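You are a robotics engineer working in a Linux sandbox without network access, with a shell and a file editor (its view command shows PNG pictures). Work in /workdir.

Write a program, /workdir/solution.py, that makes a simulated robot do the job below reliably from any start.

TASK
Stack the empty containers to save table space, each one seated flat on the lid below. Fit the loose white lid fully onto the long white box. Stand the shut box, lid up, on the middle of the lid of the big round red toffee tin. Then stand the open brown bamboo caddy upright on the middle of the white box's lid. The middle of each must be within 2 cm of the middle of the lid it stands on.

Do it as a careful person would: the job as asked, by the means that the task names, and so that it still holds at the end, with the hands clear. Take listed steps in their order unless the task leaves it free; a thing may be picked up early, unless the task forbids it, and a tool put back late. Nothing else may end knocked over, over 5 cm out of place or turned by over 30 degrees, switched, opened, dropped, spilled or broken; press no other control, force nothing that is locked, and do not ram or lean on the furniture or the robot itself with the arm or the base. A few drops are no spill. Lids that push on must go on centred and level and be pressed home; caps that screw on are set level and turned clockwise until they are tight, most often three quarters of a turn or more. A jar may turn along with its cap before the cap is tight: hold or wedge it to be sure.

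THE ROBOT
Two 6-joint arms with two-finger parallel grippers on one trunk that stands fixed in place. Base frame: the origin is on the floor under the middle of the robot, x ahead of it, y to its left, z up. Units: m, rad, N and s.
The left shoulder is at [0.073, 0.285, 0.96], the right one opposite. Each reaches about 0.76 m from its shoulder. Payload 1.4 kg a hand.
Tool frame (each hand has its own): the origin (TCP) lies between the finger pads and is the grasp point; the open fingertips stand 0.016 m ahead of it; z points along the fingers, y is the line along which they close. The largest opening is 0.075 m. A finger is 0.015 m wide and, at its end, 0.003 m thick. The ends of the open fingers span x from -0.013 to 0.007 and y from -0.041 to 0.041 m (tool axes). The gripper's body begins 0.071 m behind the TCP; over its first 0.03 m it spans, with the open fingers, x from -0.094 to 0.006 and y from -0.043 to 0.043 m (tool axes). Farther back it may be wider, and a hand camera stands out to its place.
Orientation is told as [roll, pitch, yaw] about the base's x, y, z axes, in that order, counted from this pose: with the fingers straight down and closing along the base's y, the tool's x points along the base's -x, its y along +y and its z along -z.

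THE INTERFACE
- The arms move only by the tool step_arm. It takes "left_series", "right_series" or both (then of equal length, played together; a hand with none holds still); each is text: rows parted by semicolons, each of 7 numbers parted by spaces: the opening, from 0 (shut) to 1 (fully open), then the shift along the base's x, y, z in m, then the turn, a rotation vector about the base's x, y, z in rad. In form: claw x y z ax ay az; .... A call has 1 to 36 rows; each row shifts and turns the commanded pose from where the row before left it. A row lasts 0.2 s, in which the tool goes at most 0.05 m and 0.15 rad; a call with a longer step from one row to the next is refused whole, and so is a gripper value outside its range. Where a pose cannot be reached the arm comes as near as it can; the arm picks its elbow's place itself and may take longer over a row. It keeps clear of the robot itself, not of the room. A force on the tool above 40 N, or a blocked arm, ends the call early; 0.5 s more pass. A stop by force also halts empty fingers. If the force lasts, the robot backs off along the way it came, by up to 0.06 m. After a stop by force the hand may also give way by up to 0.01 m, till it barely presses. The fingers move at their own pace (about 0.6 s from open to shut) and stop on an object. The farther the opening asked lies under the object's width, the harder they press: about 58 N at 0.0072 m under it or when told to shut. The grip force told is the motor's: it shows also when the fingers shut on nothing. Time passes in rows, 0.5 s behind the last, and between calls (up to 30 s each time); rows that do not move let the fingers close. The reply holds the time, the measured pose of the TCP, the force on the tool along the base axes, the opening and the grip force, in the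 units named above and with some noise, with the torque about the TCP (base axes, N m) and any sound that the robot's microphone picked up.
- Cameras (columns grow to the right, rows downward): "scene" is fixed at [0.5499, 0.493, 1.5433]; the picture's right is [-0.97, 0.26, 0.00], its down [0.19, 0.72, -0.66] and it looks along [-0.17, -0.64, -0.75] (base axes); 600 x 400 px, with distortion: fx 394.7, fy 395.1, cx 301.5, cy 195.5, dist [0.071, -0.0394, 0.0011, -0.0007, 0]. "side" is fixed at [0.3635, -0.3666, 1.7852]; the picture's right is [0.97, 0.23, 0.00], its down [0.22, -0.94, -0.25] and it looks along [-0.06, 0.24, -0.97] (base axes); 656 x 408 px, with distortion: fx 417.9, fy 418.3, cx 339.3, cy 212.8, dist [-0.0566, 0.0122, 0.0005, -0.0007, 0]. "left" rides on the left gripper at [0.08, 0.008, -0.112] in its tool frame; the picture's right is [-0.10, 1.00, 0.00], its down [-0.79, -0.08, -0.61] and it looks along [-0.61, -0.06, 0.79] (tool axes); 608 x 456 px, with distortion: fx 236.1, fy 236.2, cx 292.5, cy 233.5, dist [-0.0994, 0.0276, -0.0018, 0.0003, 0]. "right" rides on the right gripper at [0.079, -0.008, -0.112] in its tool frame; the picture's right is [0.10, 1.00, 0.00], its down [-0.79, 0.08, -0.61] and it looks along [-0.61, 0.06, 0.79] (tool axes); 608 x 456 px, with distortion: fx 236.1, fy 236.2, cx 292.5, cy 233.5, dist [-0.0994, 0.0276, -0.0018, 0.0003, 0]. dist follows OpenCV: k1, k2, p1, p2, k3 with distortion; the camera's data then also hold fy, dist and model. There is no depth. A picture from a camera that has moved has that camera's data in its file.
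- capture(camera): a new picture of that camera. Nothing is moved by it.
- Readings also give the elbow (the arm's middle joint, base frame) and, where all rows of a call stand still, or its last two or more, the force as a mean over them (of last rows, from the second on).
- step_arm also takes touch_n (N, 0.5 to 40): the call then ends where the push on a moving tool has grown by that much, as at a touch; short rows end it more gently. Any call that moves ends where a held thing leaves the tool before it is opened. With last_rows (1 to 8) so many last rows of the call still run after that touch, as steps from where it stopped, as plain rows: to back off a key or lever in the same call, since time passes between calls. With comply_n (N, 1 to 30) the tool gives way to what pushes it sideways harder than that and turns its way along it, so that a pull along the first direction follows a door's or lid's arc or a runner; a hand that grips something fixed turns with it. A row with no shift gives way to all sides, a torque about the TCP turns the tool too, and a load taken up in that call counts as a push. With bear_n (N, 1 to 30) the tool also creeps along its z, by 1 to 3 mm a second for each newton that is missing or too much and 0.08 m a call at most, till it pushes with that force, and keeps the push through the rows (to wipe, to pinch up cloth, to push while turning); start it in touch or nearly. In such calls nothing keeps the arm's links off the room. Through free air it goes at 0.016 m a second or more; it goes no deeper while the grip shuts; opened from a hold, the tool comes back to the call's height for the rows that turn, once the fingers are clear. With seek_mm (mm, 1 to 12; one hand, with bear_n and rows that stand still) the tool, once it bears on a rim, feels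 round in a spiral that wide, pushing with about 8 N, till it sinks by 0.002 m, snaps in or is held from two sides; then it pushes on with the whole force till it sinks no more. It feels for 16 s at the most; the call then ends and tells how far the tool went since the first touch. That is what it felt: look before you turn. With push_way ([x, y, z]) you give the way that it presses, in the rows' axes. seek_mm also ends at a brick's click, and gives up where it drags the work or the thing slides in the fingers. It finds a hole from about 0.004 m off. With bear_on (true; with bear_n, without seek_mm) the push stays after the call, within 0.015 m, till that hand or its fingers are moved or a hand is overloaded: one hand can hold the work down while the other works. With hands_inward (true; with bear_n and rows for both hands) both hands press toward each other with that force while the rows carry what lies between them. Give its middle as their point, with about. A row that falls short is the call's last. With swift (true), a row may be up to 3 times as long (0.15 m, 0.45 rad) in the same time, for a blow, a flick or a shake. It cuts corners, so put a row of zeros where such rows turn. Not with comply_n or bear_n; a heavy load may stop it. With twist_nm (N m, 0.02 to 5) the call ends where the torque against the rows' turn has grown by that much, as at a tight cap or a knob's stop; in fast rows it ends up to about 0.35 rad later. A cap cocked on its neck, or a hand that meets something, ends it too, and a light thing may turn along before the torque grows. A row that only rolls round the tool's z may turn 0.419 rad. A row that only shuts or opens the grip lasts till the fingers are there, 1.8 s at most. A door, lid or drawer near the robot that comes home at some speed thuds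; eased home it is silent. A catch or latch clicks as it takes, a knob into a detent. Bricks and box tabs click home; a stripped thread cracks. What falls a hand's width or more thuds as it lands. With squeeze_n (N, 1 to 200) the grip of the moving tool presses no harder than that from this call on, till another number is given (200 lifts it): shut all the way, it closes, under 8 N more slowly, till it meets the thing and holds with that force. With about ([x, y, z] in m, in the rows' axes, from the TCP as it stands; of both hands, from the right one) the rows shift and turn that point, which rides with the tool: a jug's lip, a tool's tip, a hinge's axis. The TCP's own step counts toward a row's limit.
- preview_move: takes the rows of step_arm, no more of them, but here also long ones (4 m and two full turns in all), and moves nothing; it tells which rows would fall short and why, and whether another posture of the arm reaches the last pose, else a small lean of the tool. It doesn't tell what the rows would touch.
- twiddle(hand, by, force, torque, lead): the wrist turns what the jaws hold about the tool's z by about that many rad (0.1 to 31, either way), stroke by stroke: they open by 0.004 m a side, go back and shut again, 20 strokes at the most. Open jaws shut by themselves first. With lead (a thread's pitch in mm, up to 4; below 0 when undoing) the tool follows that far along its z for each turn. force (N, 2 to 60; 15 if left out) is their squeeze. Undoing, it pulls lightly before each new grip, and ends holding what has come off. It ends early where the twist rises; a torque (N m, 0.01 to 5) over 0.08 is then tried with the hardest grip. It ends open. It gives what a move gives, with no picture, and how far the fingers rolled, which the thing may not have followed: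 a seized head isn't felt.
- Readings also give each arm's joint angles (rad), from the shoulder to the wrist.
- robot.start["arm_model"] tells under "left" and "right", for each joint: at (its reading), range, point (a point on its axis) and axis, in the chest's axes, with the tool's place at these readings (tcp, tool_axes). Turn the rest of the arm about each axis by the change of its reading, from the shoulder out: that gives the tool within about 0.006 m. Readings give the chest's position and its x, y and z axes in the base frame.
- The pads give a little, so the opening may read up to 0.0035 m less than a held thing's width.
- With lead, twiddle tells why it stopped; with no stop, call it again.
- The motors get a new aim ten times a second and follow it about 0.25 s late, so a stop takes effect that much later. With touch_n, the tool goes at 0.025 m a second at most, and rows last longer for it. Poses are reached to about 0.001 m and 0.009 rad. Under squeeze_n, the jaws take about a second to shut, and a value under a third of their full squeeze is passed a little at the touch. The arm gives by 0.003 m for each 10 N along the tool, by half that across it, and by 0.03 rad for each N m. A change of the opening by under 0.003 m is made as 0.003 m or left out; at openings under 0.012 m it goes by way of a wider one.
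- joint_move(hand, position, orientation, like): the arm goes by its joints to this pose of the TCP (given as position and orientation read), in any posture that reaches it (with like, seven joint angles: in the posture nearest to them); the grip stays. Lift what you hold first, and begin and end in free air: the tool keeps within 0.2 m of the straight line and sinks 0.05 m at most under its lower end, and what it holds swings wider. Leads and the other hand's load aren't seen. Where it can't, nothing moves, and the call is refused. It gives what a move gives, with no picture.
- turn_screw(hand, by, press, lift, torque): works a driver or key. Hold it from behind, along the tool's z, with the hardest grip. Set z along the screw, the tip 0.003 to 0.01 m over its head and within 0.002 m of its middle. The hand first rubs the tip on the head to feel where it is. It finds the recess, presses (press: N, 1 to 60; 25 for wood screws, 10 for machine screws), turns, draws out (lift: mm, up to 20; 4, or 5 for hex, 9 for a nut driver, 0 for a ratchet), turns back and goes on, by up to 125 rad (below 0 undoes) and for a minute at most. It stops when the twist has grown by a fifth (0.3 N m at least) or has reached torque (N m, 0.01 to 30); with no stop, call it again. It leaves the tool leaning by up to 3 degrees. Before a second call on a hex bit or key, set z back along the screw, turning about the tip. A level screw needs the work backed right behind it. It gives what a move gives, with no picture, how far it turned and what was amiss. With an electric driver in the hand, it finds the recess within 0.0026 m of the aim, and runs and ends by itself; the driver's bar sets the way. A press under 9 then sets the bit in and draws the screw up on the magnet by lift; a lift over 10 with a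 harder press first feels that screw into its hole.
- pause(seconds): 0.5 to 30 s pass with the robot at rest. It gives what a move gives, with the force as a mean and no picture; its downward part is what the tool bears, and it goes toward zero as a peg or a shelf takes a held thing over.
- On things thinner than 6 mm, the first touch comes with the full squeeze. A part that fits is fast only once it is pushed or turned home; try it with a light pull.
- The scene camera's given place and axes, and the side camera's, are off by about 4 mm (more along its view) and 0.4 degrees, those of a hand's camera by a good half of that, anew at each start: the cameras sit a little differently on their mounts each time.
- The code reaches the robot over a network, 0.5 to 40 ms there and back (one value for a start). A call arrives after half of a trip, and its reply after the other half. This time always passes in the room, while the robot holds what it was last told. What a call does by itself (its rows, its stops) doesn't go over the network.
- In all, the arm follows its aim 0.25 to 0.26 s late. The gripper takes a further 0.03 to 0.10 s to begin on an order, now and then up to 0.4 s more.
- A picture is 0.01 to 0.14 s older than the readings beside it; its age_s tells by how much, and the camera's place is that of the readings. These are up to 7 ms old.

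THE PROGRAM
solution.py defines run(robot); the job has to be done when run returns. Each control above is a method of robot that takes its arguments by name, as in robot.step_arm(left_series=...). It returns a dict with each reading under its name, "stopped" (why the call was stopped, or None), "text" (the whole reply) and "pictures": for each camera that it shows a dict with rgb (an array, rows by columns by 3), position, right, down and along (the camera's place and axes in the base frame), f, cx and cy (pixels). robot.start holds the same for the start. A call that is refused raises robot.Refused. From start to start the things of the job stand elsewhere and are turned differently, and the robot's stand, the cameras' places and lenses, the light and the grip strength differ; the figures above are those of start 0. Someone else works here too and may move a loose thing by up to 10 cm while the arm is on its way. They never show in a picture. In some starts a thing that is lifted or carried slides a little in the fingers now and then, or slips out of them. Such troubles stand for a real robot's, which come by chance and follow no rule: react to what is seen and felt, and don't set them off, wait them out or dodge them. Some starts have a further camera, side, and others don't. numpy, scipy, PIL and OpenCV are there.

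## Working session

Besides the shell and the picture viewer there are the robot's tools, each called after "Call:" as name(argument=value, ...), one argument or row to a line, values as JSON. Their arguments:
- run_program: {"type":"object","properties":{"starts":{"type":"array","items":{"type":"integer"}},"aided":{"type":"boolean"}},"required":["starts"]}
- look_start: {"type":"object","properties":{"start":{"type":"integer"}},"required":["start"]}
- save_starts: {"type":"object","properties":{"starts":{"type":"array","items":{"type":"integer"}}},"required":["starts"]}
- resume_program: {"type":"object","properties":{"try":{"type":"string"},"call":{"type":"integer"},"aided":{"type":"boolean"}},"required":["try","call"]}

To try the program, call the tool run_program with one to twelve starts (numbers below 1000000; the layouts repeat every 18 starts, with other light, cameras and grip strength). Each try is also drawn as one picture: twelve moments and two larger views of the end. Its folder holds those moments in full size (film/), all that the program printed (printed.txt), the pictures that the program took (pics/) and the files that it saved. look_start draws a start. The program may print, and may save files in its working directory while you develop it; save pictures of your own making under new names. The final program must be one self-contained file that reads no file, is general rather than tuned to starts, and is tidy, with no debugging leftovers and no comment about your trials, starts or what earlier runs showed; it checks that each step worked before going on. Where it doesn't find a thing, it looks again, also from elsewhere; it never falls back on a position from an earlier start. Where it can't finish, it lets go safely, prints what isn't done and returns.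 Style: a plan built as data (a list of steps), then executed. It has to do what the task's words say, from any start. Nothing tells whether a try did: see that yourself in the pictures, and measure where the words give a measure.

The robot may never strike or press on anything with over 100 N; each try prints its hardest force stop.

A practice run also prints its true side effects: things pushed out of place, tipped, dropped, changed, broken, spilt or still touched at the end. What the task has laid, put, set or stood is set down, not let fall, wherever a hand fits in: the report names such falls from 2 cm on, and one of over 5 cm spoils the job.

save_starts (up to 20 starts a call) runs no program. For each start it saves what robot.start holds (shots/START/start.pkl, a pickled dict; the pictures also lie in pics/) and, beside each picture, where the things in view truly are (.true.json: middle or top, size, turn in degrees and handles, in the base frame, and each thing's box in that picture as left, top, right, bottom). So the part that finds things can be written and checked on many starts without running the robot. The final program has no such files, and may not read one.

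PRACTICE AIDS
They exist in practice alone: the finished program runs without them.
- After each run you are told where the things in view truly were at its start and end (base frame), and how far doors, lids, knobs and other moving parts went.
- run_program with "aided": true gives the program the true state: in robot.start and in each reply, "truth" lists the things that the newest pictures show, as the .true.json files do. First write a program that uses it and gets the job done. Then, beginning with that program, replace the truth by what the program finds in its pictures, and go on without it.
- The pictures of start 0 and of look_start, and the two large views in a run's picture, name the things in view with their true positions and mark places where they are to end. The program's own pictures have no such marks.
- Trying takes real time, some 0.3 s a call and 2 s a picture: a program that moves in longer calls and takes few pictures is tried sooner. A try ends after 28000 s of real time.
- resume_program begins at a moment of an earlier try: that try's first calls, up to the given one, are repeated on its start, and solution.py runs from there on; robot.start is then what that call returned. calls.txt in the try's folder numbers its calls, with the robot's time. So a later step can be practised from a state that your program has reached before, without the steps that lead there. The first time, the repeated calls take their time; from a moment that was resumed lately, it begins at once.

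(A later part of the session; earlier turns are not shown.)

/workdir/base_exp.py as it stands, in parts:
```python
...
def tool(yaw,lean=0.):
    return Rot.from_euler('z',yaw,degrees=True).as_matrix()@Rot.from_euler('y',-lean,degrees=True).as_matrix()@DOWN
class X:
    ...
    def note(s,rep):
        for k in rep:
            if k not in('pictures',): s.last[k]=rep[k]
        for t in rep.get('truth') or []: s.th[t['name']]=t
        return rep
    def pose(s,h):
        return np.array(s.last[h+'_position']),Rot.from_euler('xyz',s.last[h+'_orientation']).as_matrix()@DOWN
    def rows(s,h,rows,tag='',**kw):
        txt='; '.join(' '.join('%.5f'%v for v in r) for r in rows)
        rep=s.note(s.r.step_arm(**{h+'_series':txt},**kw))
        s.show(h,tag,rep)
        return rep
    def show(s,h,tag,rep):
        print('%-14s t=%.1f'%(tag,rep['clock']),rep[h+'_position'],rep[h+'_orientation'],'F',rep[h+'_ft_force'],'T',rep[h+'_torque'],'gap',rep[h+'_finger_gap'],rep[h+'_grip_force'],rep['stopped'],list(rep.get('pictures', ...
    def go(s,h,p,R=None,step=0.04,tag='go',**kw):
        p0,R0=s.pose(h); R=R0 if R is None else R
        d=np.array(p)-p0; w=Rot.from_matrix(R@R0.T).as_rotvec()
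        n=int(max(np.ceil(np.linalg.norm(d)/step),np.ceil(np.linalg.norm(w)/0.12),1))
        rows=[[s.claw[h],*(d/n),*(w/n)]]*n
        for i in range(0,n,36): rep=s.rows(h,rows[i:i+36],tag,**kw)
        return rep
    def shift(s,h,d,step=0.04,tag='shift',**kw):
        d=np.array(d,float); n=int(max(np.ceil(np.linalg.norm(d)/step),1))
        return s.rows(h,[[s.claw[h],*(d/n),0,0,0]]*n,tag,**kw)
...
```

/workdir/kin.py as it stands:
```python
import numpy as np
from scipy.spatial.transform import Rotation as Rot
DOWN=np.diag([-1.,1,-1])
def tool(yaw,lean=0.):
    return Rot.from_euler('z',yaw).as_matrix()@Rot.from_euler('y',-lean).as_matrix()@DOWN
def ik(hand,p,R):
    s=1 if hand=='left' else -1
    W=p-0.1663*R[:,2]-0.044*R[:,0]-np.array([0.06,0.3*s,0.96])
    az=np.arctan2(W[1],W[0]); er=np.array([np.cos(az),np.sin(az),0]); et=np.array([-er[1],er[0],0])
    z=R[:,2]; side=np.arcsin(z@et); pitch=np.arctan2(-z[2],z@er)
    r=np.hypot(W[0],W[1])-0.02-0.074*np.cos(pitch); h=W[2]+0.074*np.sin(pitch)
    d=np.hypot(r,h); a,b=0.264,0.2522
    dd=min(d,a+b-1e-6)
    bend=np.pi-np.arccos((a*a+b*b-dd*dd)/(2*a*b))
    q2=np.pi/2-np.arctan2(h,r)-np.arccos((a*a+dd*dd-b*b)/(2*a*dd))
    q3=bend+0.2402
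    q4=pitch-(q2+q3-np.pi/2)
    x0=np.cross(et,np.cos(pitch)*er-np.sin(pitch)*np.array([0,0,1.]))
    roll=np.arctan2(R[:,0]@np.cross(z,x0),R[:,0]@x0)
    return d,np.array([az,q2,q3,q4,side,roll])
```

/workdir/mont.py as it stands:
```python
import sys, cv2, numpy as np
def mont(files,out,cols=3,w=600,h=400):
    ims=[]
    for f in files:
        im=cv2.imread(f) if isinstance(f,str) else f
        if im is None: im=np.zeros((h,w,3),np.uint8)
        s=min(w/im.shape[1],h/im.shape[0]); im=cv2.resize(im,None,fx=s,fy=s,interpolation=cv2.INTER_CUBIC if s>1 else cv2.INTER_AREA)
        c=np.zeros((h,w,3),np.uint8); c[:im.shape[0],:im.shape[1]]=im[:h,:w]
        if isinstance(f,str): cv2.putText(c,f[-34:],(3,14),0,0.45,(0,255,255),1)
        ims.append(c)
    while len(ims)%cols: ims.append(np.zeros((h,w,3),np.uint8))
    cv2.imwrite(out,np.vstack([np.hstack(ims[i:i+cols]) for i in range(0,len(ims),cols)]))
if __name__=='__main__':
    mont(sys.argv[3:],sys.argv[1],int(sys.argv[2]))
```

```bash
cd /workdir; ls runs/002_start1 runs/002_start1/*/; cut -c1-260 runs/002_start1/printed.txt; cat runs/002_start1/calls.txt | cut -c1-150 | head -20
```

```text
runs/002_start1:
calls.txt
film
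film.png
pics
printed.txt
solution.py

runs/002_start1/film/:
00_0s.png
01_5s.png
02_5s.png
03_11s.png
04_15s.png
05_15s.png
06_16s.png
07_16s.png
08_21s.png
09_21s.png
10_21s.png
11_25s.png

runs/002_start1/pics/:
000_left.json
000_left.png
000_right.json
000_right.png
000_scene.json
000_scene.png
000_side.json
000_side.png
003_right.json
003_right.png
007_right.json
007_right.png
009_right.json
009_right.png
011_right.json
011_right.png
014_right.json
014_right.png
018_right.json
018_right.png
019_scene.json
019_scene.png
021_right.json
021_right.png
022_scene.json
022_scene.png
024_right.json
024_right.png
026_right.json
026_right.png
029_right.json
029_right.png
030_scene.json
030_scene.png
034_right.json
034_right.png
[{'name': 'long white box', 'centre': [0.503, -0.249, 0.776], 'size': [0.13, 0.062, 0.052], 'yaw': -90.0, 'tilt': 0, 'foot_top_z': [0.75, 0.802]}, {'name': 'toffee tin lid', 'centre': [0.55, 0.0, 0.82], 'size': [0.19, 0.19, 0.018], 'yaw': -90.0, 'tilt': 0, 'fo
go             t=3.4 [0.3706, -0.1816, 0.9001] [0.0, -0.002, 1.56] F [-5.2, -3.5, -0.1] T [0.01, -0.04, -0.1] gap 0.075 0.2 None [] ["right joints allow a turn about the tool's z of: [3.316, -0.873]"]
go             t=4.1 [0.371, -0.1802, 0.8994] [-0.001, -0.002, 1.572] F [2.1, -0.4, 1.5] T [-0.06, 0.02, -0.01] gap 0.075 0.2 None [] ["right joints allow a turn about the tool's z of: [3.316, -0.873]"]
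     long white box lid [0.37, -0.18, 0.759] -90.0 0 [0.75, 0.768]
     long white box [0.503, -0.249, 0.776] -90.0 0 [0.75, 0.802]
dict_keys(['stopped', 'text', 'taken', 'truth', 'pictures'])
taken
go             t=5.2 [0.3738, -0.177, 0.8045] [-0.01, -0.003, 1.576] F [0.0, -0.1, 2.9] T [-0.04, 0.11, -0.02] gap 0.075 0.1 None [] ["right joints allow a turn about the tool's z of: [3.316, -0.873]"]
go             t=6.0 [0.3698, -0.18, 0.7988] [0.002, 0.002, 1.574] F [0.3, 0.0, 1.9] T [0.0, 0.04, -0.02] gap 0.075 0.1 None [] ["right joints allow a turn about the tool's z of: [3.316, -0.873]"]
     long white box lid [0.37, -0.18, 0.759] -90.0 0 [0.75, 0.768]
     long white box [0.503, -0.249, 0.776] -90.0 0 [0.75, 0.802]
go             t=7.7 [0.3674, -0.181, 0.77] [0.004, 0.002, 1.574] F [0.3, -0.2, 3.1] T [-0.01, 0.05, -0.02] gap 0.075 0.0 None [] ["right joints allow a turn about the tool's z of: [3.316, -0.873]"]
     long white box lid [0.369, -0.18, 0.759] -90.0 0 [0.75, 0.768]
grip           t=10.2 [0.366, -0.1815, 0.7675] [0.004, 0.004, 1.574] F [1.7, -0.2, 1.9] T [0.04, 0.18, 0.0] gap 0.0651 9.9 None [] ["right joints allow a turn about the tool's z of: [3.316, -0.873]"]
     long white box lid [0.364, -0.179, 0.759] -92.0 0 [0.75, 0.768]
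shift          t=11.2 [0.361, -0.1828, 0.8291] [0.016, 0.008, 1.574] F [-0.9, -0.7, -3.3] T [0.05, -0.02, 0.03] gap 0.0651 8.9 None [] ["right joints allow a turn about the tool's z of: [3.316, -0.873]"]
     long white box lid [0.359, -0.181, 0.82] -92.0 1 [0.81, 0.829]
     long white box [0.503, -0.249, 0.776] -90.0 0 [0.75, 0.802]
off [-0.002   0.0018 -0.0091]
go             t=13.3 [0.5078, -0.2483, 0.8464] [-0.019, -0.002, 1.571] F [-9.8, -1.9, 0.8] T [-0.02, -0.08, -0.04] gap 0.0651 9.4 None [] ["right joints allow a turn about the tool's z of: [3.491, -0.524]"]
go             t=14.0 [0.5083, -0.2502, 0.8256] [0.001, 0.0, 1.569] F [-1.2, 0.1, 1.6] T [-0.01, 0.07, -0.07] gap 0.0653 10.3 None [] ["right joints allow a turn about the tool's z of: [3.491, -0.524]"]
go             t=14.7 [0.5054, -0.2511, 0.821] [0.007, 0.002, 1.571] F [3.0, 1.5, 1.8] T [-0.04, -0.01, -0.03] gap 0.0658 12.7 None [] ["right joints allow a turn about the tool's z of: [3.491, -0.524]"]
     long white box lid [0.503, -0.245, 0.812] -92.0 2 [0.802, 0.822]
     long white box [0.503, -0.249, 0.776] -90.0 1 [0.75, 0.803]
     long white box lid [0.503, -0.245, 0.812] -92.0 2 [0.802, 0.822]
     long white box [0.503, -0.249, 0.776] -90.0 1 [0.75, 0.803]
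shift          t=15.8 [0.5056, -0.2508, 0.8211] [0.004, 0.003, 1.571] F [2.9, 0.8, 0.7] T [0.06, -0.03, -0.03] gap 0.0658 12.9 stopped in row 2 (right hand): the force on the tool changed by as much as was asked; the commanded pose now lies on the row's line, 
     long white box lid [0.503, -0.245, 0.812] -92.0 1 [0.802, 0.822]
     long white box [0.503, -0.249, 0.777] -90.0 1 [0.75, 0.803]
     long white box lid [0.503, -0.245, 0.812] -92.0 1 [0.802, 0.822]
     long white box [0.503, -0.249, 0.777] -90.0 1 [0.75, 0.803]
shift          t=16.9 [0.5056, -0.2509, 0.821] [0.004, 0.003, 1.571] F [-0.8, 0.8, -0.3] T [0.03, -0.03, 0.01] gap 0.0658 13.1 stopped in row 3 (right hand): the force on the tool changed by as much as was asked; the commanded pose now lies on the row's line, 
     long white box lid [0.503, -0.246, 0.812] -92.0 1 [0.802, 0.822]
     long white box [0.503, -0.25, 0.777] -90.0 1 [0.75, 0.803]
shift          t=19.5 [0.5035, -0.2507, 0.8213] [0.011, 0.007, 1.573] F [-1.2, -0.8, 0.3] T [0.05, 0.01, -0.01] gap 0.0658 12.4 stopped in row 10 (right hand): the force on the tool changed by as much as was asked; the commanded pose now lies on the row's line
     long white box lid [0.501, -0.246, 0.812] -92.0 2 [0.802, 0.822]
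     long white box [0.503, -0.25, 0.776] -90.0 0 [0.75, 0.802]
shift          t=21.1 [0.5021, -0.252, 0.8604] [0.019, 0.009, 1.571] F [2.6, 1.4, -1.6] T [-0.02, -0.04, 0.01] gap 0.0658 12.7 None [] ["right joints allow a turn about the tool's z of: [3.491, -0.524]"]
     long white box lid [0.5, -0.246, 0.85] -92.0 2 [0.84, 0.861]
     long white box [0.503, -0.25, 0.776] -90.0 0 [0.75, 0.802]
     long white box lid [0.5, -0.246, 0.851] -92.0 2 [0.84, 0.861]
     long white box [0.503, -0.25, 0.776] -90.0 0 [0.75, 0.802]
shift          t=21.9 [0.5021, -0.2514, 0.86] [0.019, 0.009, 1.573] F [-0.2, -0.5, 0.0] T [-0.01, -0.04, -0.02] gap 0.0658 12.6 stopped in row 2 (right hand): the force on the tool changed by as much as was asked; the commanded pose now lies on the row's line,
grip           t=24.0 [0.5012, -0.2524, 0.8601] [0.025, 0.011, 1.571] F [-8.1, -1.9, -1.7] T [0.0, -0.07, -0.02] gap 0.0748 0.0 None [] ["right joints allow a turn about the tool's z of: [3.491, -0.524]"]
shift          t=25.1 [0.4995, -0.2518, 0.9499] [0.026, 0.01, 1.572] F [-9.5, -1.3, -3.9] T [-0.01, -0.07, 0.03] gap 0.0748 0.0 None [] ['right hand out of reach, approached as far as the arm can: row 3 (row 3: joint 4 at its end (1 is at the shoulder); short 
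     long white box lid [0.386, -0.208, 0.759] -110.0 180 [0.75, 0.768]
     long white box [0.504, -0.25, 0.776] -90.0 0 [0.75, 0.802]
1 3.4 s step_arm
2 4.1 s step_arm
3 4.1 s capture
4 5.2 s step_arm
5 6.0 s step_arm
6 6.0 s capture
7 7.7 s step_arm
8 7.7 s capture
9 10.2 s step_arm
10 10.2 s capture
11 11.2 s step_arm
12 11.2 s capture
13 13.3 s step_arm
14 14.0 s step_arm
15 14.7 s step_arm
16 14.7 s capture
17 14.8 s capture
18 15.8 s step_arm
19 15.8 s capture
20 15.8 s capture
```

View /workdir/runs/002_start1/film.png

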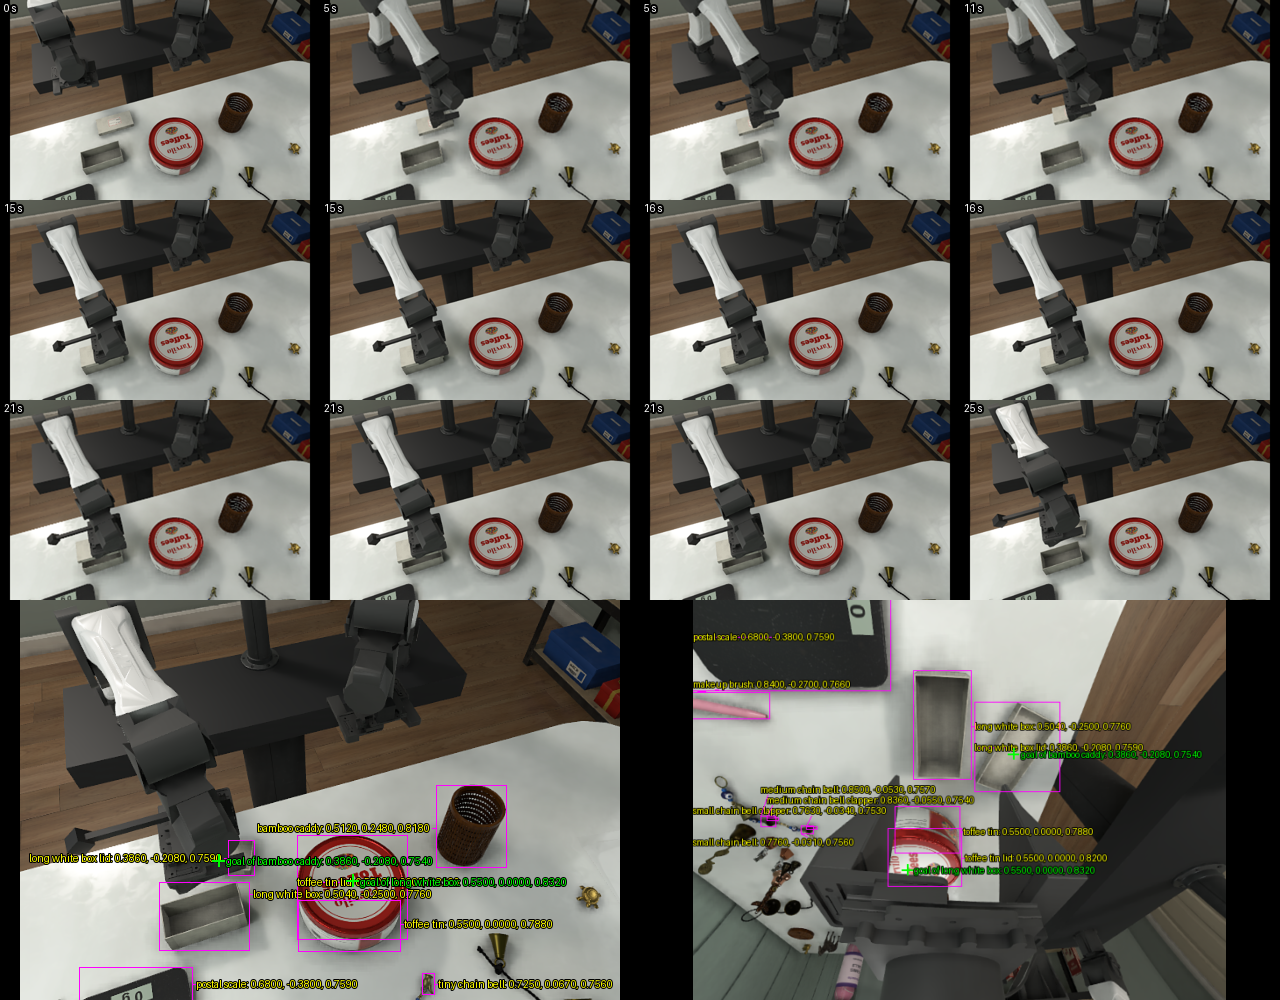

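```bash
cd /workdir; python3 mont.py view/a.png 3 runs/002_start1/pics/0{03,07,09,11,14,18,29,34}_right.png runs/002_start1/pics/019_scene.png
cat > e2.py <<'E'
def run(robot):
    x=X(robot); h='right'
    p0,R0=x.pose(h); R=tool(90)
    tgt=np.array([0.40,-0.30,0.90])
    x.go(h,tgt,R)
    for i in range(5): x.rows(h,[[1,0,0,0,0,0,0]]*3,'hold')
    x.show(h,'pause',x.note(robot.pause(seconds=3)))
    for d in ([0,0,-0.05],[0.1,0,0],[0,0.001,0],[0,0.001,0],[0,-0.001,0],[0.001,0,0],[0.001,0,0],[-0.001,0,0],[0,0,0.03],[-0.1,0,0],[0,0,-0.03]):
        tgt=tgt+d; print('TGT',tgt)
        x.shift(h,d,step=0.02)
        for i in range(3): x.rows(h,[[1,0,0,0,0,0,0]]*3,'hold')
    print('slow descents')
    for tn in (2,3,4,6):
        x.shift(h,[0,0,0.04],step=0.01); x.rows(h,[[1,0,0,0,0,0,0]]*5,'hold')
        x.shift(h,[0,0,-0.01],step=0.002); 
        x.shift(h,[0,0,-0.03],step=0.002,touch_n=tn,tag='touch%d'%tn)
        x.rows(h,[[1,0,0,0,0,0,0]]*5,'hold')
    print(x.last['text'])
    print(robot.preview_move(right_series='1 0 0 0.2 0 0 0'))
E
cat base_exp.py e2.py > solution.py
```

```text
(no output)
```

View /workdir/view/a.png

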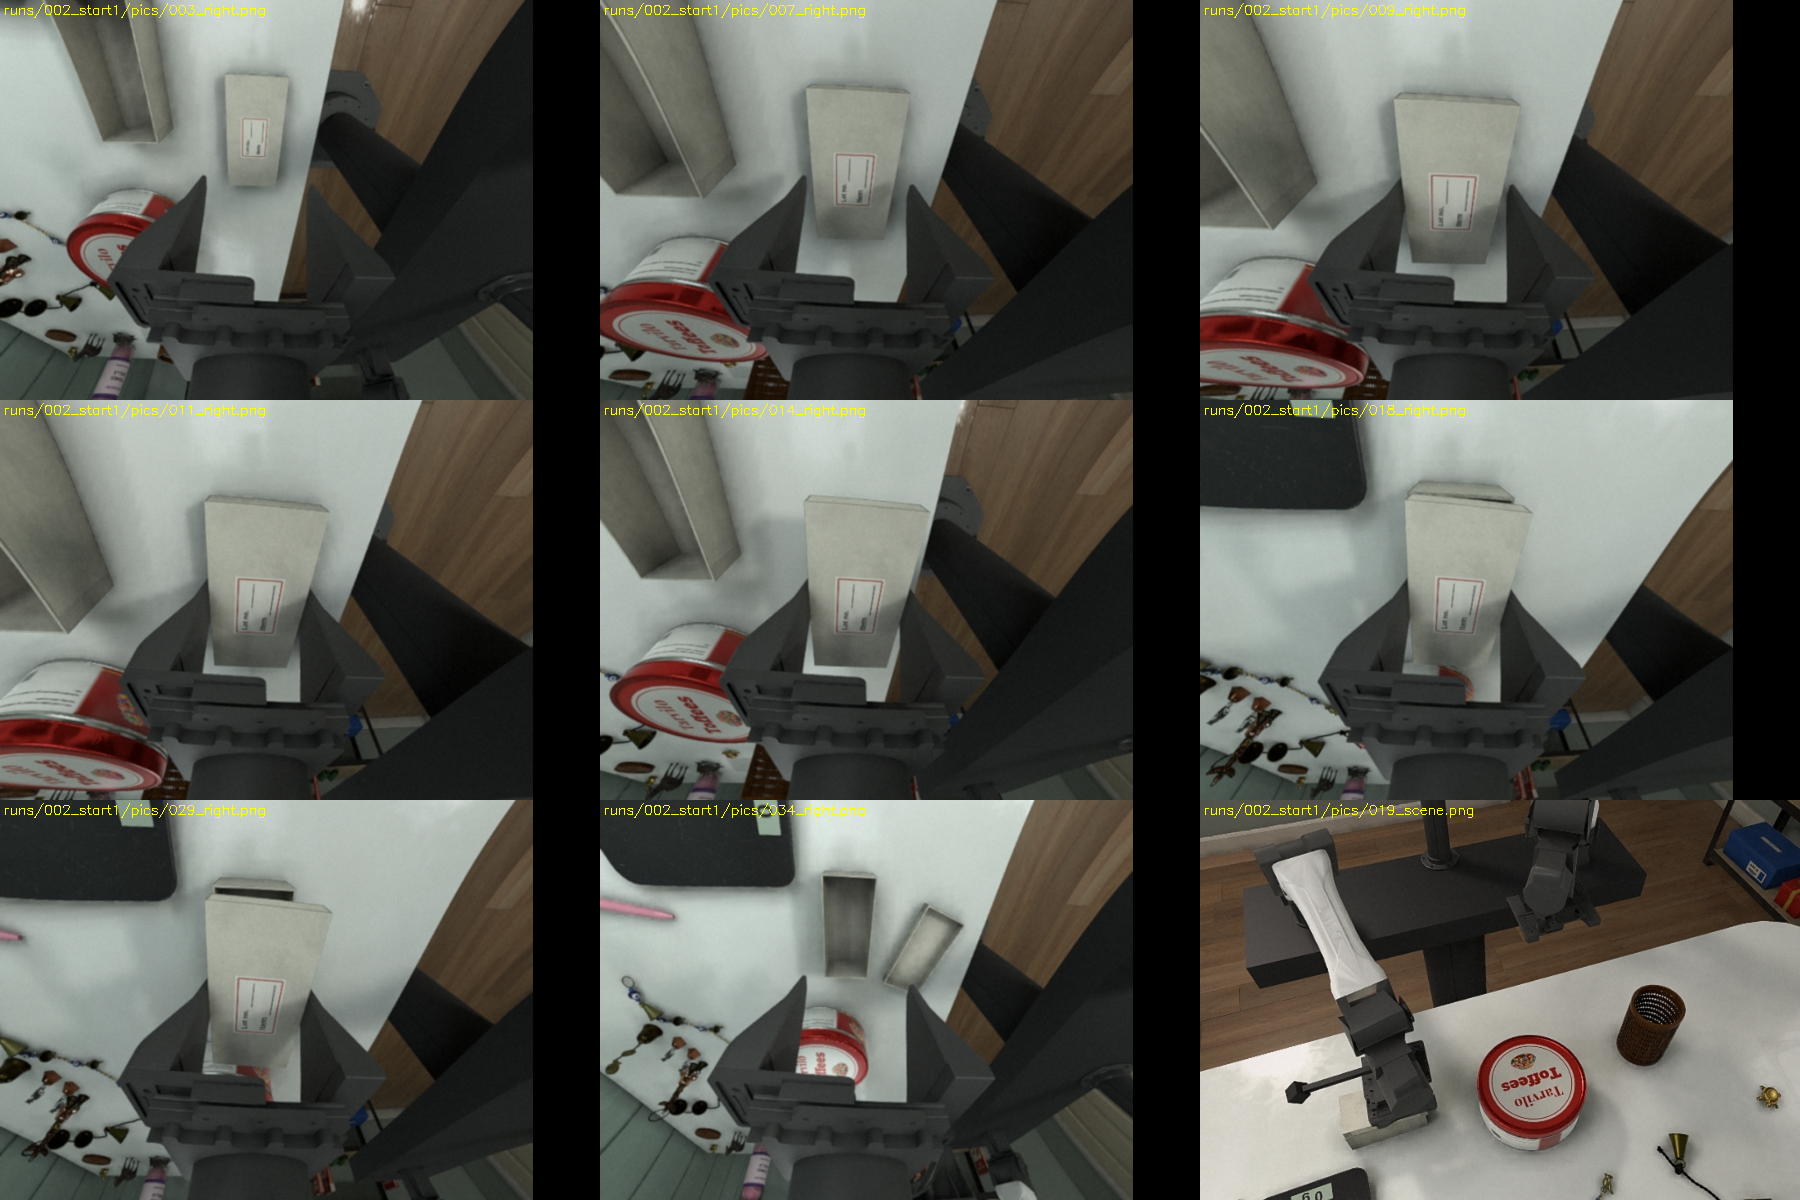

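Call:
run_program(
  starts=[1],
  aided=true,
)

```text
start 1: the program ran to its end; ended at 93 s after 72 calls; force stops 0; side effects: none; picture: runs/003_start1/film.png
truly, at the start (base frame, m): long white box middle [0.503, -0.249, 0.776], turned -90.0 degrees; toffee tin lid middle [0.55, 0.0, 0.82], turned -90.0 degrees; bamboo caddy middle [0.512, 0.248, 0.818], turned 90.0 degrees; long white box lid middle [0.37, -0.18, 0.759], turned -90.0 degrees; toffee tin middle [0.55, 0.0, 0.788], turned -90.0 degrees; postal scale tare button middle [0.594, -0.435, 0.769], slid to -0.0 (shut 0.0, open 0.002); postal scale middle [0.68, -0.38, 0.759], turned -90.0 degrees
truly, at the end (base frame, m): long white box middle [0.503, -0.249, 0.776], turned -90.0 degrees; toffee tin lid middle [0.55, 0.0, 0.82], turned -90.0 degrees; bamboo caddy middle [0.512, 0.248, 0.818], turned 90.0 degrees; long white box lid middle [0.37, -0.18, 0.759], turned -90.0 degrees; postal scale tare button middle [0.594, -0.435, 0.769], slid to -0.0 (shut 0.0, open 0.002); toffee tin middle [0.55, 0.0, 0.788], turned -90.0 degrees; postal scale middle [0.68, -0.38, 0.759], turned -90.0 degrees; pen middle [0.615, -0.525, 0.755], turned -30.0 degrees
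truly, parts that move: postal scale tare button slides from 0 (shut) to 2 (open) mm: -0 at the start, -0 to -0 on the way, -0 at the end; small chain bell turns from 0 (shut) to 360 (open) degrees: -0.2 at the start, -0.2 to -0.2 on the way, -0.2 at the end; medium chain bell turns from 0 (shut) to 360 (open) degrees: -1.3 at the start, -1.3 to -1.3 on the way, -1.3 at the end; tiny chain bell turns from 0 (shut) to 360 (open) degrees: 0 at the start, 0 to 0 on the way, 0 at the end
, -0.007, 0.002]
left_ft_force: [0.5, 1.0, 0.3]
left_mean force: [-0.11, 0.06, -0.06]
left_torque: [-0.02, -0.01, 0.0]
left_finger_gap: 0.075
left_grip_force: 0.1
left_joint angles: [0.592, 0.368, 0.0, 1.426, 1.342, 1.576, 0.593]
left_elbow: [0.156, 0.236, 1.2059]
right_position: [0.4009, -0.2985, 0.937]
right_orientation: [0.0, 0.0, 1.569]
right_ft_force: [1.2, -0.6, 1.0]
right_mean force: [1.63, -0.11, 1.15]
right_torque: [-0.04, 0.03, 0.01]
right_finger_gap: 0.075
right_grip_force: 0.0
right_joint angles: [0.133, 0.284, 0.0, 1.669, 1.187, 1.571, -1.436]
right_elbow: [0.1529, -0.287, 1.213]
right joints allow a turn about the tool's z of: [3.665, -0.524]
chest position: [0.0, -0.0002, 0.9602]
chest axes: [[1.0, 0.0, 0.0], [0.0, 1.0, 0.0], [0.0, 0.0, 1.0]]
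{'stopped': None, 'text': 'right hand would fall short: row 1 (row 1: joint 4 at its end (1 is at the shoulder); short by 0.114 m and 0.0 rad; no clear posture reaches the last pose from here; it does with the tool turned by [0.0, -0.524, 0.0] rad about the base axes)', 'right hand would fall short': 'row 1 (row 1: joint 4 at its end (1 is at the shoulder); short by 0.114 m and 0.0 rad; no clear posture reaches the last pose from here; it does with the tool turned by [0.0, -0.524, 0.0] rad about the base axes)', 'truth': [{'name': 'long white box', 'centre': [0.503, -0.249, 0.776], 'size': [0.13, 0.062, 0.052], 'yaw': -90.0, 'tilt': 0, 'foot_top_z': [0.75, 0.802]}, {'name': 'toffee tin lid', 'centre': [0.55, 0.0, 0.82], 'size': [0.19, 0.19, 0.018], 'yaw': -90.0, 'tilt': 0, 'foot_top_z': [0.811, 0.829]}, {'name': 'bamboo caddy', 'centre': [0.512, 0.248, 0.818], 'size': [0.092, 0.092, 0.136], 'yaw': 90.0, 'tilt': 0, 'foot_top_z': [0.75, 0.886]}, {'name': 'long white box lid', 'centre': [0.37, -0.18, 0.759], 'size': [0.134, 0.066, 0.018], 'yaw': -90.0, 'tilt': 0, 'foot_top_z': [0.75, 0.768]}, {'name': 'postal scale tare button', 'centre': [0.594, -0.435, 0.769], 'handles': [[0.594, -0.435, 0.771]], 'moves': 'slides', 'axis': [0.0, 0.0, -1.0], 'now': -0.0, 'shut_open': [0.0, 0.002]}, {'name': 'toffee tin', 'centre': [0.55, 0.0, 0.788], 'size': [0.182, 0.182, 0.076], 'yaw': -90.0, 'tilt': 0, 'foot_top_z': [0.75, 0.826]}, {'name': 'postal scale', 'centre': [0.68, -0.38, 0.759], 'size': [0.17, 0.22, 0.018], 'yaw': -90.0, 'tilt': 0, 'foot_top_z': [0.75, 0.768]}, {'name': 'pen', 'centre': [0.615, -0.525, 0.755], 'size': [0.142, 0.012, 0.01], 'yaw': -30.0, 'tilt': 0, 'foot_top_z': [0.75, 0.76]}], 'pictures': {}}
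```

```bash
cd /workdir; grep -E "^(go|hold|TGT|shift|touch|pause|slow)" runs/003_start1/printed.txt | sed -e 's/"right joints.*//' -e "s/'right_mean.*//" | cut -c1-170
```

```text
go             t=3.4 [0.4002, -0.2974, 0.9011] [-0.004, 0.0, 1.571] F [-1.7, 0.2, 2.1] T [0.03, 0.05, -0.1] gap 0.075 0.2 None [] [
hold           t=4.5 [0.4003, -0.2975, 0.9012] [-0.004, 0.0, 1.571] F [-0.2, -0.2, 0.7] T [-0.02, 0.04, -0.02] gap 0.075 0.2 None [] [
hold           t=5.6 [0.4003, -0.2975, 0.9012] [-0.004, 0.0, 1.571] F [-1.1, 0.4, 1.3] T [0.01, 0.03, -0.03] gap 0.075 0.1 None [] [
hold           t=6.7 [0.4003, -0.2975, 0.9012] [-0.004, 0.0, 1.571] F [-0.9, 0.0, 0.2] T [0.03, 0.05, -0.01] gap 0.075 0.0 None [] [
hold           t=7.9 [0.4003, -0.2975, 0.9012] [-0.004, 0.0, 1.571] F [-0.8, 0.8, 1.4] T [0.03, 0.06, -0.05] gap 0.075 0.1 None [] [
hold           t=9.0 [0.4003, -0.2975, 0.9012] [-0.004, 0.0, 1.571] F [-1.2, 0.3, 1.3] T [0.01, 0.04, -0.05] gap 0.075 0.1 None [] [
pause          t=12.5 [0.4003, -0.2975, 0.9012] [-0.004, 0.0, 1.571] F [-1.8, 2.2, 1.6] T [0.0, 0.08, -0.05] gap 0.075 0.0 None [] []
TGT [ 0.4  -0.3   0.85]
shift          t=13.6 [0.3996, -0.297, 0.8524] [-0.007, 0.0, 1.571] F [-0.2, 0.1, 1.8] T [0.01, 0.02, 0.0] gap 0.075 0.1 None [] [
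hold           t=15.6 [0.397, -0.2975, 0.8484] [-0.004, 0.0, 1.571] F [-0.2, 1.4, 1.9] T [-0.02, 0.06, -0.04] gap 0.075 0.0 None [] [
hold           t=16.7 [0.3969, -0.2975, 0.8484] [-0.004, 0.0, 1.571] F [-0.4, 1.8, 1.0] T [0.05, 0.03, -0.02] gap 0.075 0.0 None [] [
hold           t=17.8 [0.3969, -0.2975, 0.8484] [-0.004, 0.0, 1.571] F [-0.4, 0.1, 1.7] T [0.05, 0.03, 0.01] gap 0.075 0.0 None [] [
TGT [ 0.5  -0.3   0.85]
shift          t=19.3 [0.4951, -0.2997, 0.8485] [-0.009, 0.0, 1.569] F [-7.8, -0.4, -0.9] T [0.02, -0.05, -0.04] gap 0.075 0.1 None [] [
hold           t=20.4 [0.4953, -0.2997, 0.8486] [-0.011, 0.0, 1.569] F [-5.3, -0.8, 0.1] T [0.01, -0.07, -0.02] gap 0.075 0.0 None [] [
hold           t=21.6 [0.4953, -0.2997, 0.8486] [-0.011, 0.0, 1.569] F [-5.5, -0.1, -0.2] T [0.01, -0.02, -0.02] gap 0.075 0.1 None [] [
hold           t=22.7 [0.4953, -0.2997, 0.8486] [-0.011, 0.0, 1.569] F [-6.5, -1.6, -1.1] T [0.04, -0.04, -0.05] gap 0.075 0.1 None [] [
TGT [ 0.5   -0.299  0.85 ]
shift          t=23.4 [0.4964, -0.2991, 0.8474] [-0.009, 0.0, 1.571] F [-4.6, -0.2, 0.3] T [0.01, -0.03, -0.02] gap 0.075 0.2 None [] [
hold           t=24.5 [0.4963, -0.2991, 0.8474] [-0.009, 0.0, 1.571] F [-4.8, -0.2, 0.3] T [-0.02, -0.02, -0.02] gap 0.075 0.0 None [] [
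hold           t=25.6 [0.4963, -0.2991, 0.8474] [-0.009, 0.0, 1.571] F [-4.6, -0.4, 0.3] T [0.0, -0.06, -0.03] gap 0.075 0.1 None [] [
hold           t=26.8 [0.4963, -0.2991, 0.8474] [-0.009, 0.0, 1.571] F [-5.0, -1.1, 0.0] T [0.0, -0.05, -0.02] gap 0.075 0.1 None [] [
TGT [ 0.5   -0.298  0.85 ]
shift          t=27.5 [0.4976, -0.2988, 0.8474] [-0.009, 0.0, 1.571] F [-5.5, -0.4, -0.8] T [0.0, -0.01, -0.02] gap 0.075 0.0 None [] [
hold           t=28.6 [0.4976, -0.2988, 0.8474] [-0.009, 0.0, 1.571] F [-4.9, -0.2, 0.6] T [-0.01, -0.02, 0.0] gap 0.075 0.1 None [] [
hold           t=29.7 [0.4976, -0.2988, 0.8474] [-0.009, 0.0, 1.571] F [-5.2, -0.6, 0.5] T [-0.02, -0.05, -0.02] gap 0.075 0.0 None [] [
hold           t=30.8 [0.4976, -0.2988, 0.8474] [-0.009, 0.0, 1.571] F [-6.0, -0.4, -0.3] T [0.02, 0.0, -0.03] gap 0.075 0.2 None [] [
TGT [ 0.5   -0.299  0.85 ]
shift          t=31.6 [0.4972, -0.299, 0.8476] [-0.007, 0.0, 1.571] F [-5.0, 1.2, 0.2] T [-0.02, -0.05, 0.02] gap 0.075 0.2 None [] [
hold           t=32.7 [0.4972, -0.299, 0.8476] [-0.007, 0.0, 1.571] F [-4.5, -0.6, 0.4] T [0.0, -0.03, 0.0] gap 0.075 0.0 None [] [
hold           t=33.8 [0.4972, -0.299, 0.8476] [-0.007, 0.0, 1.571] F [-4.6, 0.3, -0.1] T [0.03, -0.03, -0.03] gap 0.075 0.1 None [] [
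hold           t=34.9 [0.4972, -0.299, 0.8476] [-0.007, 0.0, 1.571] F [-4.2, -0.1, 0.5] T [-0.03, -0.06, -0.02] gap 0.075 0.0 None [] [
TGT [ 0.501 -0.299  0.85 ]
shift          t=35.6 [0.4981, -0.299, 0.849] [-0.009, 0.0, 1.571] F [-5.0, -0.1, 0.4] T [-0.01, -0.02, -0.01] gap 0.075 0.0 None [] [
hold           t=36.8 [0.4981, -0.299, 0.849] [-0.009, 0.0, 1.569] F [-5.2, -0.4, -0.1] T [-0.04, -0.06, -0.06] gap 0.075 0.1 None [] [
hold           t=37.9 [0.4981, -0.299, 0.849] [-0.009, 0.0, 1.569] F [-5.9, -0.3, -0.3] T [-0.03, -0.02, -0.04] gap 0.075 0.0 None [] [
hold           t=39.0 [0.4981, -0.299, 0.849] [-0.009, 0.0, 1.569] F [-5.1, -0.9, -0.1] T [-0.03, -0.04, 0.0] gap 0.075 0.2 None [] [
TGT [ 0.502 -0.299  0.85 ]
shift          t=39.8 [0.4995, -0.299, 0.8489] [-0.009, 0.0, 1.569] F [-10.6, -0.7, -1.3] T [0.05, -0.06, -0.02] gap 0.075 0.0 None [] [
hold           t=40.9 [0.4996, -0.2988, 0.8491] [-0.007, 0.0, 1.571] F [-4.5, -0.5, 0.4] T [0.0, -0.04, -0.03] gap 0.075 0.1 None [] [
hold           t=42.0 [0.4996, -0.2988, 0.8491] [-0.007, 0.0, 1.571] F [-5.2, -0.2, -1.1] T [0.02, -0.05, 0.0] gap 0.075 0.0 None [] [
hold           t=43.2 [0.4996, -0.2988, 0.8491] [-0.007, 0.0, 1.571] F [-5.4, 0.3, -1.6] T [-0.01, -0.04, -0.05] gap 0.075 0.0 None [] [
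TGT [ 0.501 -0.299  0.85 ]
shift          t=43.9 [0.4998, -0.2985, 0.8492] [-0.009, 0.0, 1.571] F [-0.4, 0.1, 0.9] T [0.02, 0.0, -0.02] gap 0.075 0.0 None [] [
hold           t=45.0 [0.4997, -0.2985, 0.8491] [-0.009, 0.0, 1.571] F [-0.4, 0.5, 1.0] T [-0.03, 0.02, -0.03] gap 0.075 0.0 None [] [
hold           t=46.1 [0.4997, -0.2985, 0.8491] [-0.009, 0.0, 1.571] F [-1.4, -0.2, 0.7] T [0.01, -0.01, -0.02] gap 0.075 0.1 None [] [
hold           t=47.2 [0.4997, -0.2985, 0.8491] [-0.009, 0.0, 1.571] F [-0.5, 0.4, 1.3] T [-0.02, -0.01, 0.0] gap 0.075 0.1 None [] [
TGT [ 0.501 -0.299  0.88 ]
shift          t=48.1 [0.4951, -0.2994, 0.8657] [0.021, 0.002, 1.571] F [0.6, 0.3, -3.3] T [0.0, -0.07, -0.01] gap 0.075 0.0 None [] [
hold           t=49.3 [0.4952, -0.2994, 0.8656] [0.021, 0.002, 1.571] F [1.3, 0.3, -1.9] T [-0.01, 0.01, 0.01] gap 0.075 0.2 None [] [
hold           t=50.4 [0.4952, -0.2994, 0.8656] [0.021, 0.002, 1.571] F [0.7, -0.3, -2.2] T [0.0, -0.03, -0.01] gap 0.075 0.0 None [] [
hold           t=51.5 [0.4952, -0.2994, 0.8656] [0.021, 0.002, 1.571] F [1.4, 0.5, -1.1] T [0.0, -0.03, 0.0] gap 0.075 0.0 None [] [
TGT [ 0.401 -0.299  0.88 ]
shift          t=53.0 [0.401, -0.2996, 0.8729] [0.01, 0.002, 1.571] F [8.2, 1.3, -0.4] T [0.03, 0.06, 0.0] gap 0.075 0.0 None [] [
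hold           t=54.1 [0.4001, -0.2993, 0.8726] [0.012, 0.002, 1.571] F [3.4, -0.4, -0.9] T [-0.01, 0.06, 0.01] gap 0.075 0.1 None [] [
hold           t=55.2 [0.4001, -0.2993, 0.8726] [0.012, 0.002, 1.571] F [3.4, -0.2, 0.2] T [0.02, 0.04, 0.06] gap 0.075 0.1 None [] [
hold           t=56.4 [0.4001, -0.2993, 0.8726] [0.012, 0.002, 1.571] F [4.2, 0.1, 0.4] T [0.01, 0.02, 0.05] gap 0.075 0.0 None [] [
TGT [ 0.401 -0.299  0.85 ]
shift          t=57.3 [0.4023, -0.299, 0.8491] [-0.01, -0.002, 1.571] F [1.1, 0.7, 2.7] T [0.01, 0.02, 0.05] gap 0.075 0.1 None [] [
hold           t=58.4 [0.4023, -0.2992, 0.8492] [-0.01, -0.002, 1.571] F [0.7, -0.6, 1.5] T [-0.01, 0.05, 0.03] gap 0.075 0.1 None [] [
hold           t=59.5 [0.4023, -0.2992, 0.8492] [-0.01, -0.002, 1.571] F [0.8, -0.5, 2.0] T [0.02, 0.01, 0.03] gap 0.075 0.0 None [] [
hold           t=60.6 [0.4023, -0.2992, 0.8492] [-0.01, -0.002, 1.571] F [-0.6, -1.0, 1.6] T [0.04, 0.02, 0.05] gap 0.075 0.1 None [] [
slow descents
shift          t=62.0 [0.3976, -0.3, 0.8793] [0.014, 0.002, 1.571] F [0.5, -0.7, -3.1] T [0.0, -0.07, 0.03] gap 0.075 0.1 None [] [
hold           t=63.5 [0.3977, -0.3001, 0.8792] [0.014, 0.002, 1.571] F [0.2, -1.3, -2.6] T [0.03, -0.05, 0.02] gap 0.075 0.0 None [] [
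shift          t=65.0 [0.4005, -0.2993, 0.8764] [0.0, 0.0, 1.571] F [0.4, -1.7, 1.8] T [0.0, 0.05, 0.06] gap 0.075 0.0 None [] [
touch2         t=66.0 [0.3998, -0.3001, 0.8758] [0.002, 0.0, 1.569] F [-0.3, -0.9, 0.2] T [0.01, -0.01, 0.01] gap 0.075 0.1 stopped in row 2 (right hand): the force on th
hold           t=68.4 [0.4012, -0.2991, 0.8793] [0.002, 0.0, 1.571] F [0.4, -1.6, -0.7] T [-0.01, 0.01, 0.04] gap 0.075 0.1 None [] [
shift          t=69.7 [0.4001, -0.2995, 0.9149] [0.014, 0.002, 1.571] F [0.1, 0.7, -2.4] T [0.01, -0.09, 0.0] gap 0.075 0.0 None [] [
hold           t=71.2 [0.4002, -0.2995, 0.9149] [0.014, 0.002, 1.571] F [-0.2, -1.0, -1.4] T [-0.03, -0.08, 0.04] gap 0.075 0.0 None [] [
shift          t=72.8 [0.402, -0.2988, 0.9116] [0.002, 0.0, 1.57] F [2.6, 0.0, 1.6] T [-0.01, 0.02, 0.02] gap 0.075 0.0 None [] [
touch3         t=74.4 [0.4012, -0.2988, 0.9064] [0.002, 0.0, 1.569] F [-3.4, 0.0, -1.1] T [0.01, -0.03, 0.04] gap 0.075 0.0 stopped in row 6 (right hand): the force on th
hold           t=75.9 [0.4013, -0.2987, 0.9064] [0.002, 0.0, 1.57] F [-2.3, -0.3, -1.6] T [-0.02, -0.03, 0.0] gap 0.075 0.0 None [] [
shift          t=77.3 [0.4004, -0.3003, 0.9419] [0.014, 0.002, 1.567] F [2.8, 0.9, -0.7] T [-0.01, -0.04, -0.08] gap 0.075 0.0 None [] [
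hold           t=78.8 [0.4005, -0.2999, 0.9416] [0.014, 0.001, 1.569] F [0.4, 0.7, -1.4] T [0.05, -0.03, -0.01] gap 0.075 0.0 None [] [
shift          t=80.3 [0.4012, -0.2994, 0.9353] [0.007, 0.002, 1.569] F [0.2, -0.8, 0.5] T [-0.01, 0.03, 0.02] gap 0.075 0.0 None [] [
touch4         t=81.3 [0.4001, -0.2996, 0.9339] [0.01, 0.001, 1.569] F [-0.9, 0.3, -0.5] T [0.0, 0.0, 0.01] gap 0.075 0.1 stopped in row 2 (right hand): the force on the 
hold           t=83.5 [0.4002, -0.2992, 0.9342] [0.01, 0.001, 1.569] F [-2.4, -0.8, -0.6] T [-0.01, -0.04, 0.02] gap 0.075 0.0 None [] [
shift          t=84.9 [0.4016, -0.2995, 0.9697] [0.012, 0.001, 1.569] F [0.3, -0.5, -2.2] T [0.01, -0.05, -0.01] gap 0.075 0.1 None [] [
hold           t=86.4 [0.4017, -0.2995, 0.9697] [0.012, 0.001, 1.569] F [0.0, 0.1, -1.0] T [0.02, -0.03, -0.01] gap 0.075 0.1 None [] [
shift          t=88.0 [0.4018, -0.2987, 0.964] [0.009, 0.001, 1.569] F [1.5, 0.1, 0.6] T [0.0, 0.03, 0.02] gap 0.075 0.0 None [] [
touch6         t=91.6 [0.4009, -0.2986, 0.937] [0.0, 0.0, 1.569] F [1.4, 0.1, 1.1] T [0.04, 0.04, -0.01] gap 0.075 0.1 None [] [
hold           t=93.1 [0.4009, -0.2985, 0.937] [0.0, 0.0, 1.569] F [1.2, -0.6, 1.0] T [-0.04, 0.03, 0.01] gap 0.075 0.0 None [] [
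```

```bash
cd /workdir; cat > e3.py <<'E'
def run(robot):
    x=X(robot); h='right'
    p0,R0=x.pose(h); R=tool(90)
    tgt=np.array([0.42,-0.30,0.88])
    x.show=lambda *a:None
    st={'t':0}
    def rep(tag):
        p,Rm=x.pose(h); qc=ik(h,tgt,R)[1]; qm=ik(h,p,Rm)[1]; j=np.array(x.last[h+'_joint angles'])
        jj=np.array([j[0],j[1],j[3],j[4],j[5]-np.pi/2,j[6]])
        t=x.last['clock']
        print('%-22s dt %.1f'%(tag,t-st['t']),'err',np.round((p-tgt)*1e3,1),'dq',np.round((qm-qc)*1e3),'enc',np.round((jj-qc)*1e3),'F',x.last[h+'_ft_force'],x.last['stopped'] and 'STOP'); st['t']=t
    x.go(h,tgt,R); rep('go')
    Z=[[1,0,0,0,0,0,0]]
    def mv(d,n,z=0,**kw):
        nonlocal tgt
        d=np.array(d)*1e-3; tgt=tgt+d
        x.rows(h,[[1,*(d/n),0,0,0]]*n+Z*z,**kw); rep('%s/%d+%d %s'%(np.round(d*1e3).astype(int),n,z,list(kw.values())))
    def hold(n=3):
        x.rows(h,Z*n); rep('hold%d'%n)
    hold()
    for n,z in ((2,0),(2,4),(10,0),(10,4),(30,0)):
        mv([0,0,-50],n,z); hold(); hold(1)
        mv([0,0,50],n,z); hold(); hold(1)
    for i in range(12): mv([0,0,-4],1)
    hold()
    for i in range(8): mv([0,1,0],1)
    for i in range(8): mv([0,-1,0],1)
    for i in range(10): mv([1,0,0],1)
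    for i in range(10): mv([-1,0,0],1)
    for i in range(10): mv([0,0,2],1)
    mv([0,0,30],2)
    mv([0,0,-50],20,touch_n=12); hold()
E
cat base_exp.py kin.py e3.py | sed -e '0,/^def tool/s//def tool_deg/' > solution.py; sed -i 's/R=tool(90)/R=tool_deg(90)/' solution.py
```

```text
(no output)
```

Call:
run_program(
  starts=[1],
  aided=true,
)

```text
start 1: the program ran to its end; ended at 105 s after 94 calls; force stops 0; side effects: none; picture: runs/004_start1/film.png
truly, at the start (base frame, m): long white box middle [0.503, -0.249, 0.776], turned -90.0 degrees; toffee tin lid middle [0.55, 0.0, 0.82], turned -90.0 degrees; bamboo caddy middle [0.512, 0.248, 0.818], turned 90.0 degrees; long white box lid middle [0.37, -0.18, 0.759], turned -90.0 degrees; toffee tin middle [0.55, 0.0, 0.788], turned -90.0 degrees; postal scale tare button middle [0.594, -0.435, 0.769], slid to -0.0 (shut 0.0, open 0.002); postal scale middle [0.68, -0.38, 0.759], turned -90.0 degrees
truly, at the end (base frame, m): long white box middle [0.503, -0.249, 0.776], turned -90.0 degrees; toffee tin lid middle [0.55, 0.0, 0.82], turned -90.0 degrees; bamboo caddy middle [0.512, 0.248, 0.818], turned 90.0 degrees; long white box lid middle [0.37, -0.18, 0.759], turned -90.0 degrees; postal scale tare button middle [0.594, -0.435, 0.769], slid to -0.0 (shut 0.0, open 0.002); postal scale middle [0.68, -0.38, 0.759], turned -90.0 degrees; pen middle [0.615, -0.525, 0.755], turned -30.0 degrees; toffee tin middle [0.55, 0.0, 0.788], turned -90.0 degrees; packing card middle [0.63, -0.66, 0.75], turned -93.0 degrees; small chain bell clapper middle [0.763, -0.034, 0.753], turned to 0.0 degrees (shut -26.0, open 26.0)
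truly, parts that move: postal scale tare button slides from 0 (shut) to 2 (open) mm: -0 at the start, -0 to -0 on the way, -0 at the end; small chain bell turns from 0 (shut) to 360 (open) degrees: -0.2 at the start, -0.2 to -0.2 on the way, -0.2 at the end; small chain bell clapper turns from -26 (shut) to 26 (open) degrees: 0 at the start, 0 to 0 on the way, 0 at the end
  2.] F [3.2, 0.8, 1.4] None
[-1  0  0]/1+0 []      dt 0.8 err [-1.8 -0.5 -5.5] dq [ -1.  10.   9. -12.   1.   3.] enc [ -1.  11.   9. -12.   0.   1.] F [5.0, -0.2, -0.6] None
[-1  0  0]/1+0 []      dt 0.7 err [-2.6 -0.2 -5.8] dq [ -0.  10.  10. -11.   1.   2.] enc [ -1.  11.  11. -11.   0.   1.] F [3.3, 0.7, -0.8] None
[-1  0  0]/1+0 []      dt 0.7 err [-2.7 -0.4 -5.1] dq [-1.  9. 10. -8.  1.  1.] enc [-1.  9. 10. -8.  0.  1.] F [3.7, 1.3, -0.6] None
[-1  0  0]/1+0 []      dt 0.7 err [-3.  -0.5 -5.6] dq [-0. 11. 10. -8. -1.  2.] enc [-2. 10. 12. -7.  0.  0.] F [4.0, -0.1, -0.5] None
[0 0 2]/1+0 []         dt 0.7 err [-2.7 -0.3 -5.8] dq [ -0.   8.  13. -14.   1.   1.] enc [ -2.   9.  13. -14.   0.   0.] F [3.4, 0.8, -1.4] None
[0 0 2]/1+0 []         dt 0.7 err [-2.7  0.  -6.4] dq [  0.   9.  16. -17.   1.   2.] enc [  0.   7.  16. -18.   0.   2.] F [1.0, 0.7, -2.3] None
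[0 0 2]/1+0 []         dt 0.8 err [-3.1 -0.5 -6.5] dq [ -1.   6.  21. -21.   1.   1.] enc [ -2.   6.  20. -20.   0.   0.] F [1.6, -0.8, -1.3] None
[0 0 2]/1+0 []         dt 0.7 err [-4.8 -0.9 -8.3] dq [ -1.  10.  22. -18.  -0.   1.] enc [ -2.   9.  23. -20.   0.   0.] F [1.0, 0.9, -2.2] None
[0 0 2]/1+0 []         dt 0.7 err [-5.1 -0.7 -8.5] dq [ -0.  10.  24. -19.  -0.   2.] enc [ -2.  11.  23. -19.   0.   0.] F [0.3, 0.6, -2.3] None
[0 0 2]/1+0 []         dt 0.7 err [-5.2 -0.7 -8.7] dq [ -0.  10.  24. -19.  -0.   2.] enc [  0.  10.  24. -19.   0.   0.] F [-0.5, -0.1, -2.4] None
[0 0 2]/1+0 []         dt 0.7 err [-5.6 -0.8 -9.1] dq [ -0.   9.  27. -21.  -0.   2.] enc [ -2.   9.  28. -21.   0.   0.] F [0.9, -0.3, -2.5] None
[0 0 2]/1+0 []         dt 0.7 err [-4.7 -1.1 -8.6] dq [ -1.  10.  23. -19.  -0.   0.] enc [ -2.   9.  24. -21.   0.   0.] F [-2.3, 0.4, -1.9] None
[0 0 2]/1+0 []         dt 0.8 err [-5.2 -0.6 -9. ] dq [  0.  10.  25. -20.  -0.   2.] enc [  0.  10.  24. -19.   0.   0.] F [-0.1, -0.4, -2.5] None
[0 0 2]/1+0 []         dt 0.7 err [-4.6 -0.3 -8.1] dq [  1.  10.  20. -16.  -0.   3.] enc [  0.  10.  21. -16.   0.   0.] F [-1.2, 0.0, -2.4] None
[ 0  0 30]/2+0 []      dt 1.0 err [-5.2 -0.6 -8.4] dq [  0.   5.  29. -20.  -0.   2.] enc [  0.   3.  31. -20.   0.   0.] F [-2.7, -0.4, -1.4] None
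[  0   0 -50]/20+0 [12] dt 4.5 err [ 0.  -0.3  1.9] dq [ -1. -12.   9.  -8.   1.   1.] enc [ -2. -12.  10.  -7.   0.   0.] F [-0.2, -0.2, 1.3] None
hold3                  dt 1.1 err [-0.1 -0.2  2. ] dq [ -1. -12.   9.  -7.   1.   1.] enc [ -2. -12.  10.  -7.   0.   0.] F [0.6, 1.0, 1.4] None
```

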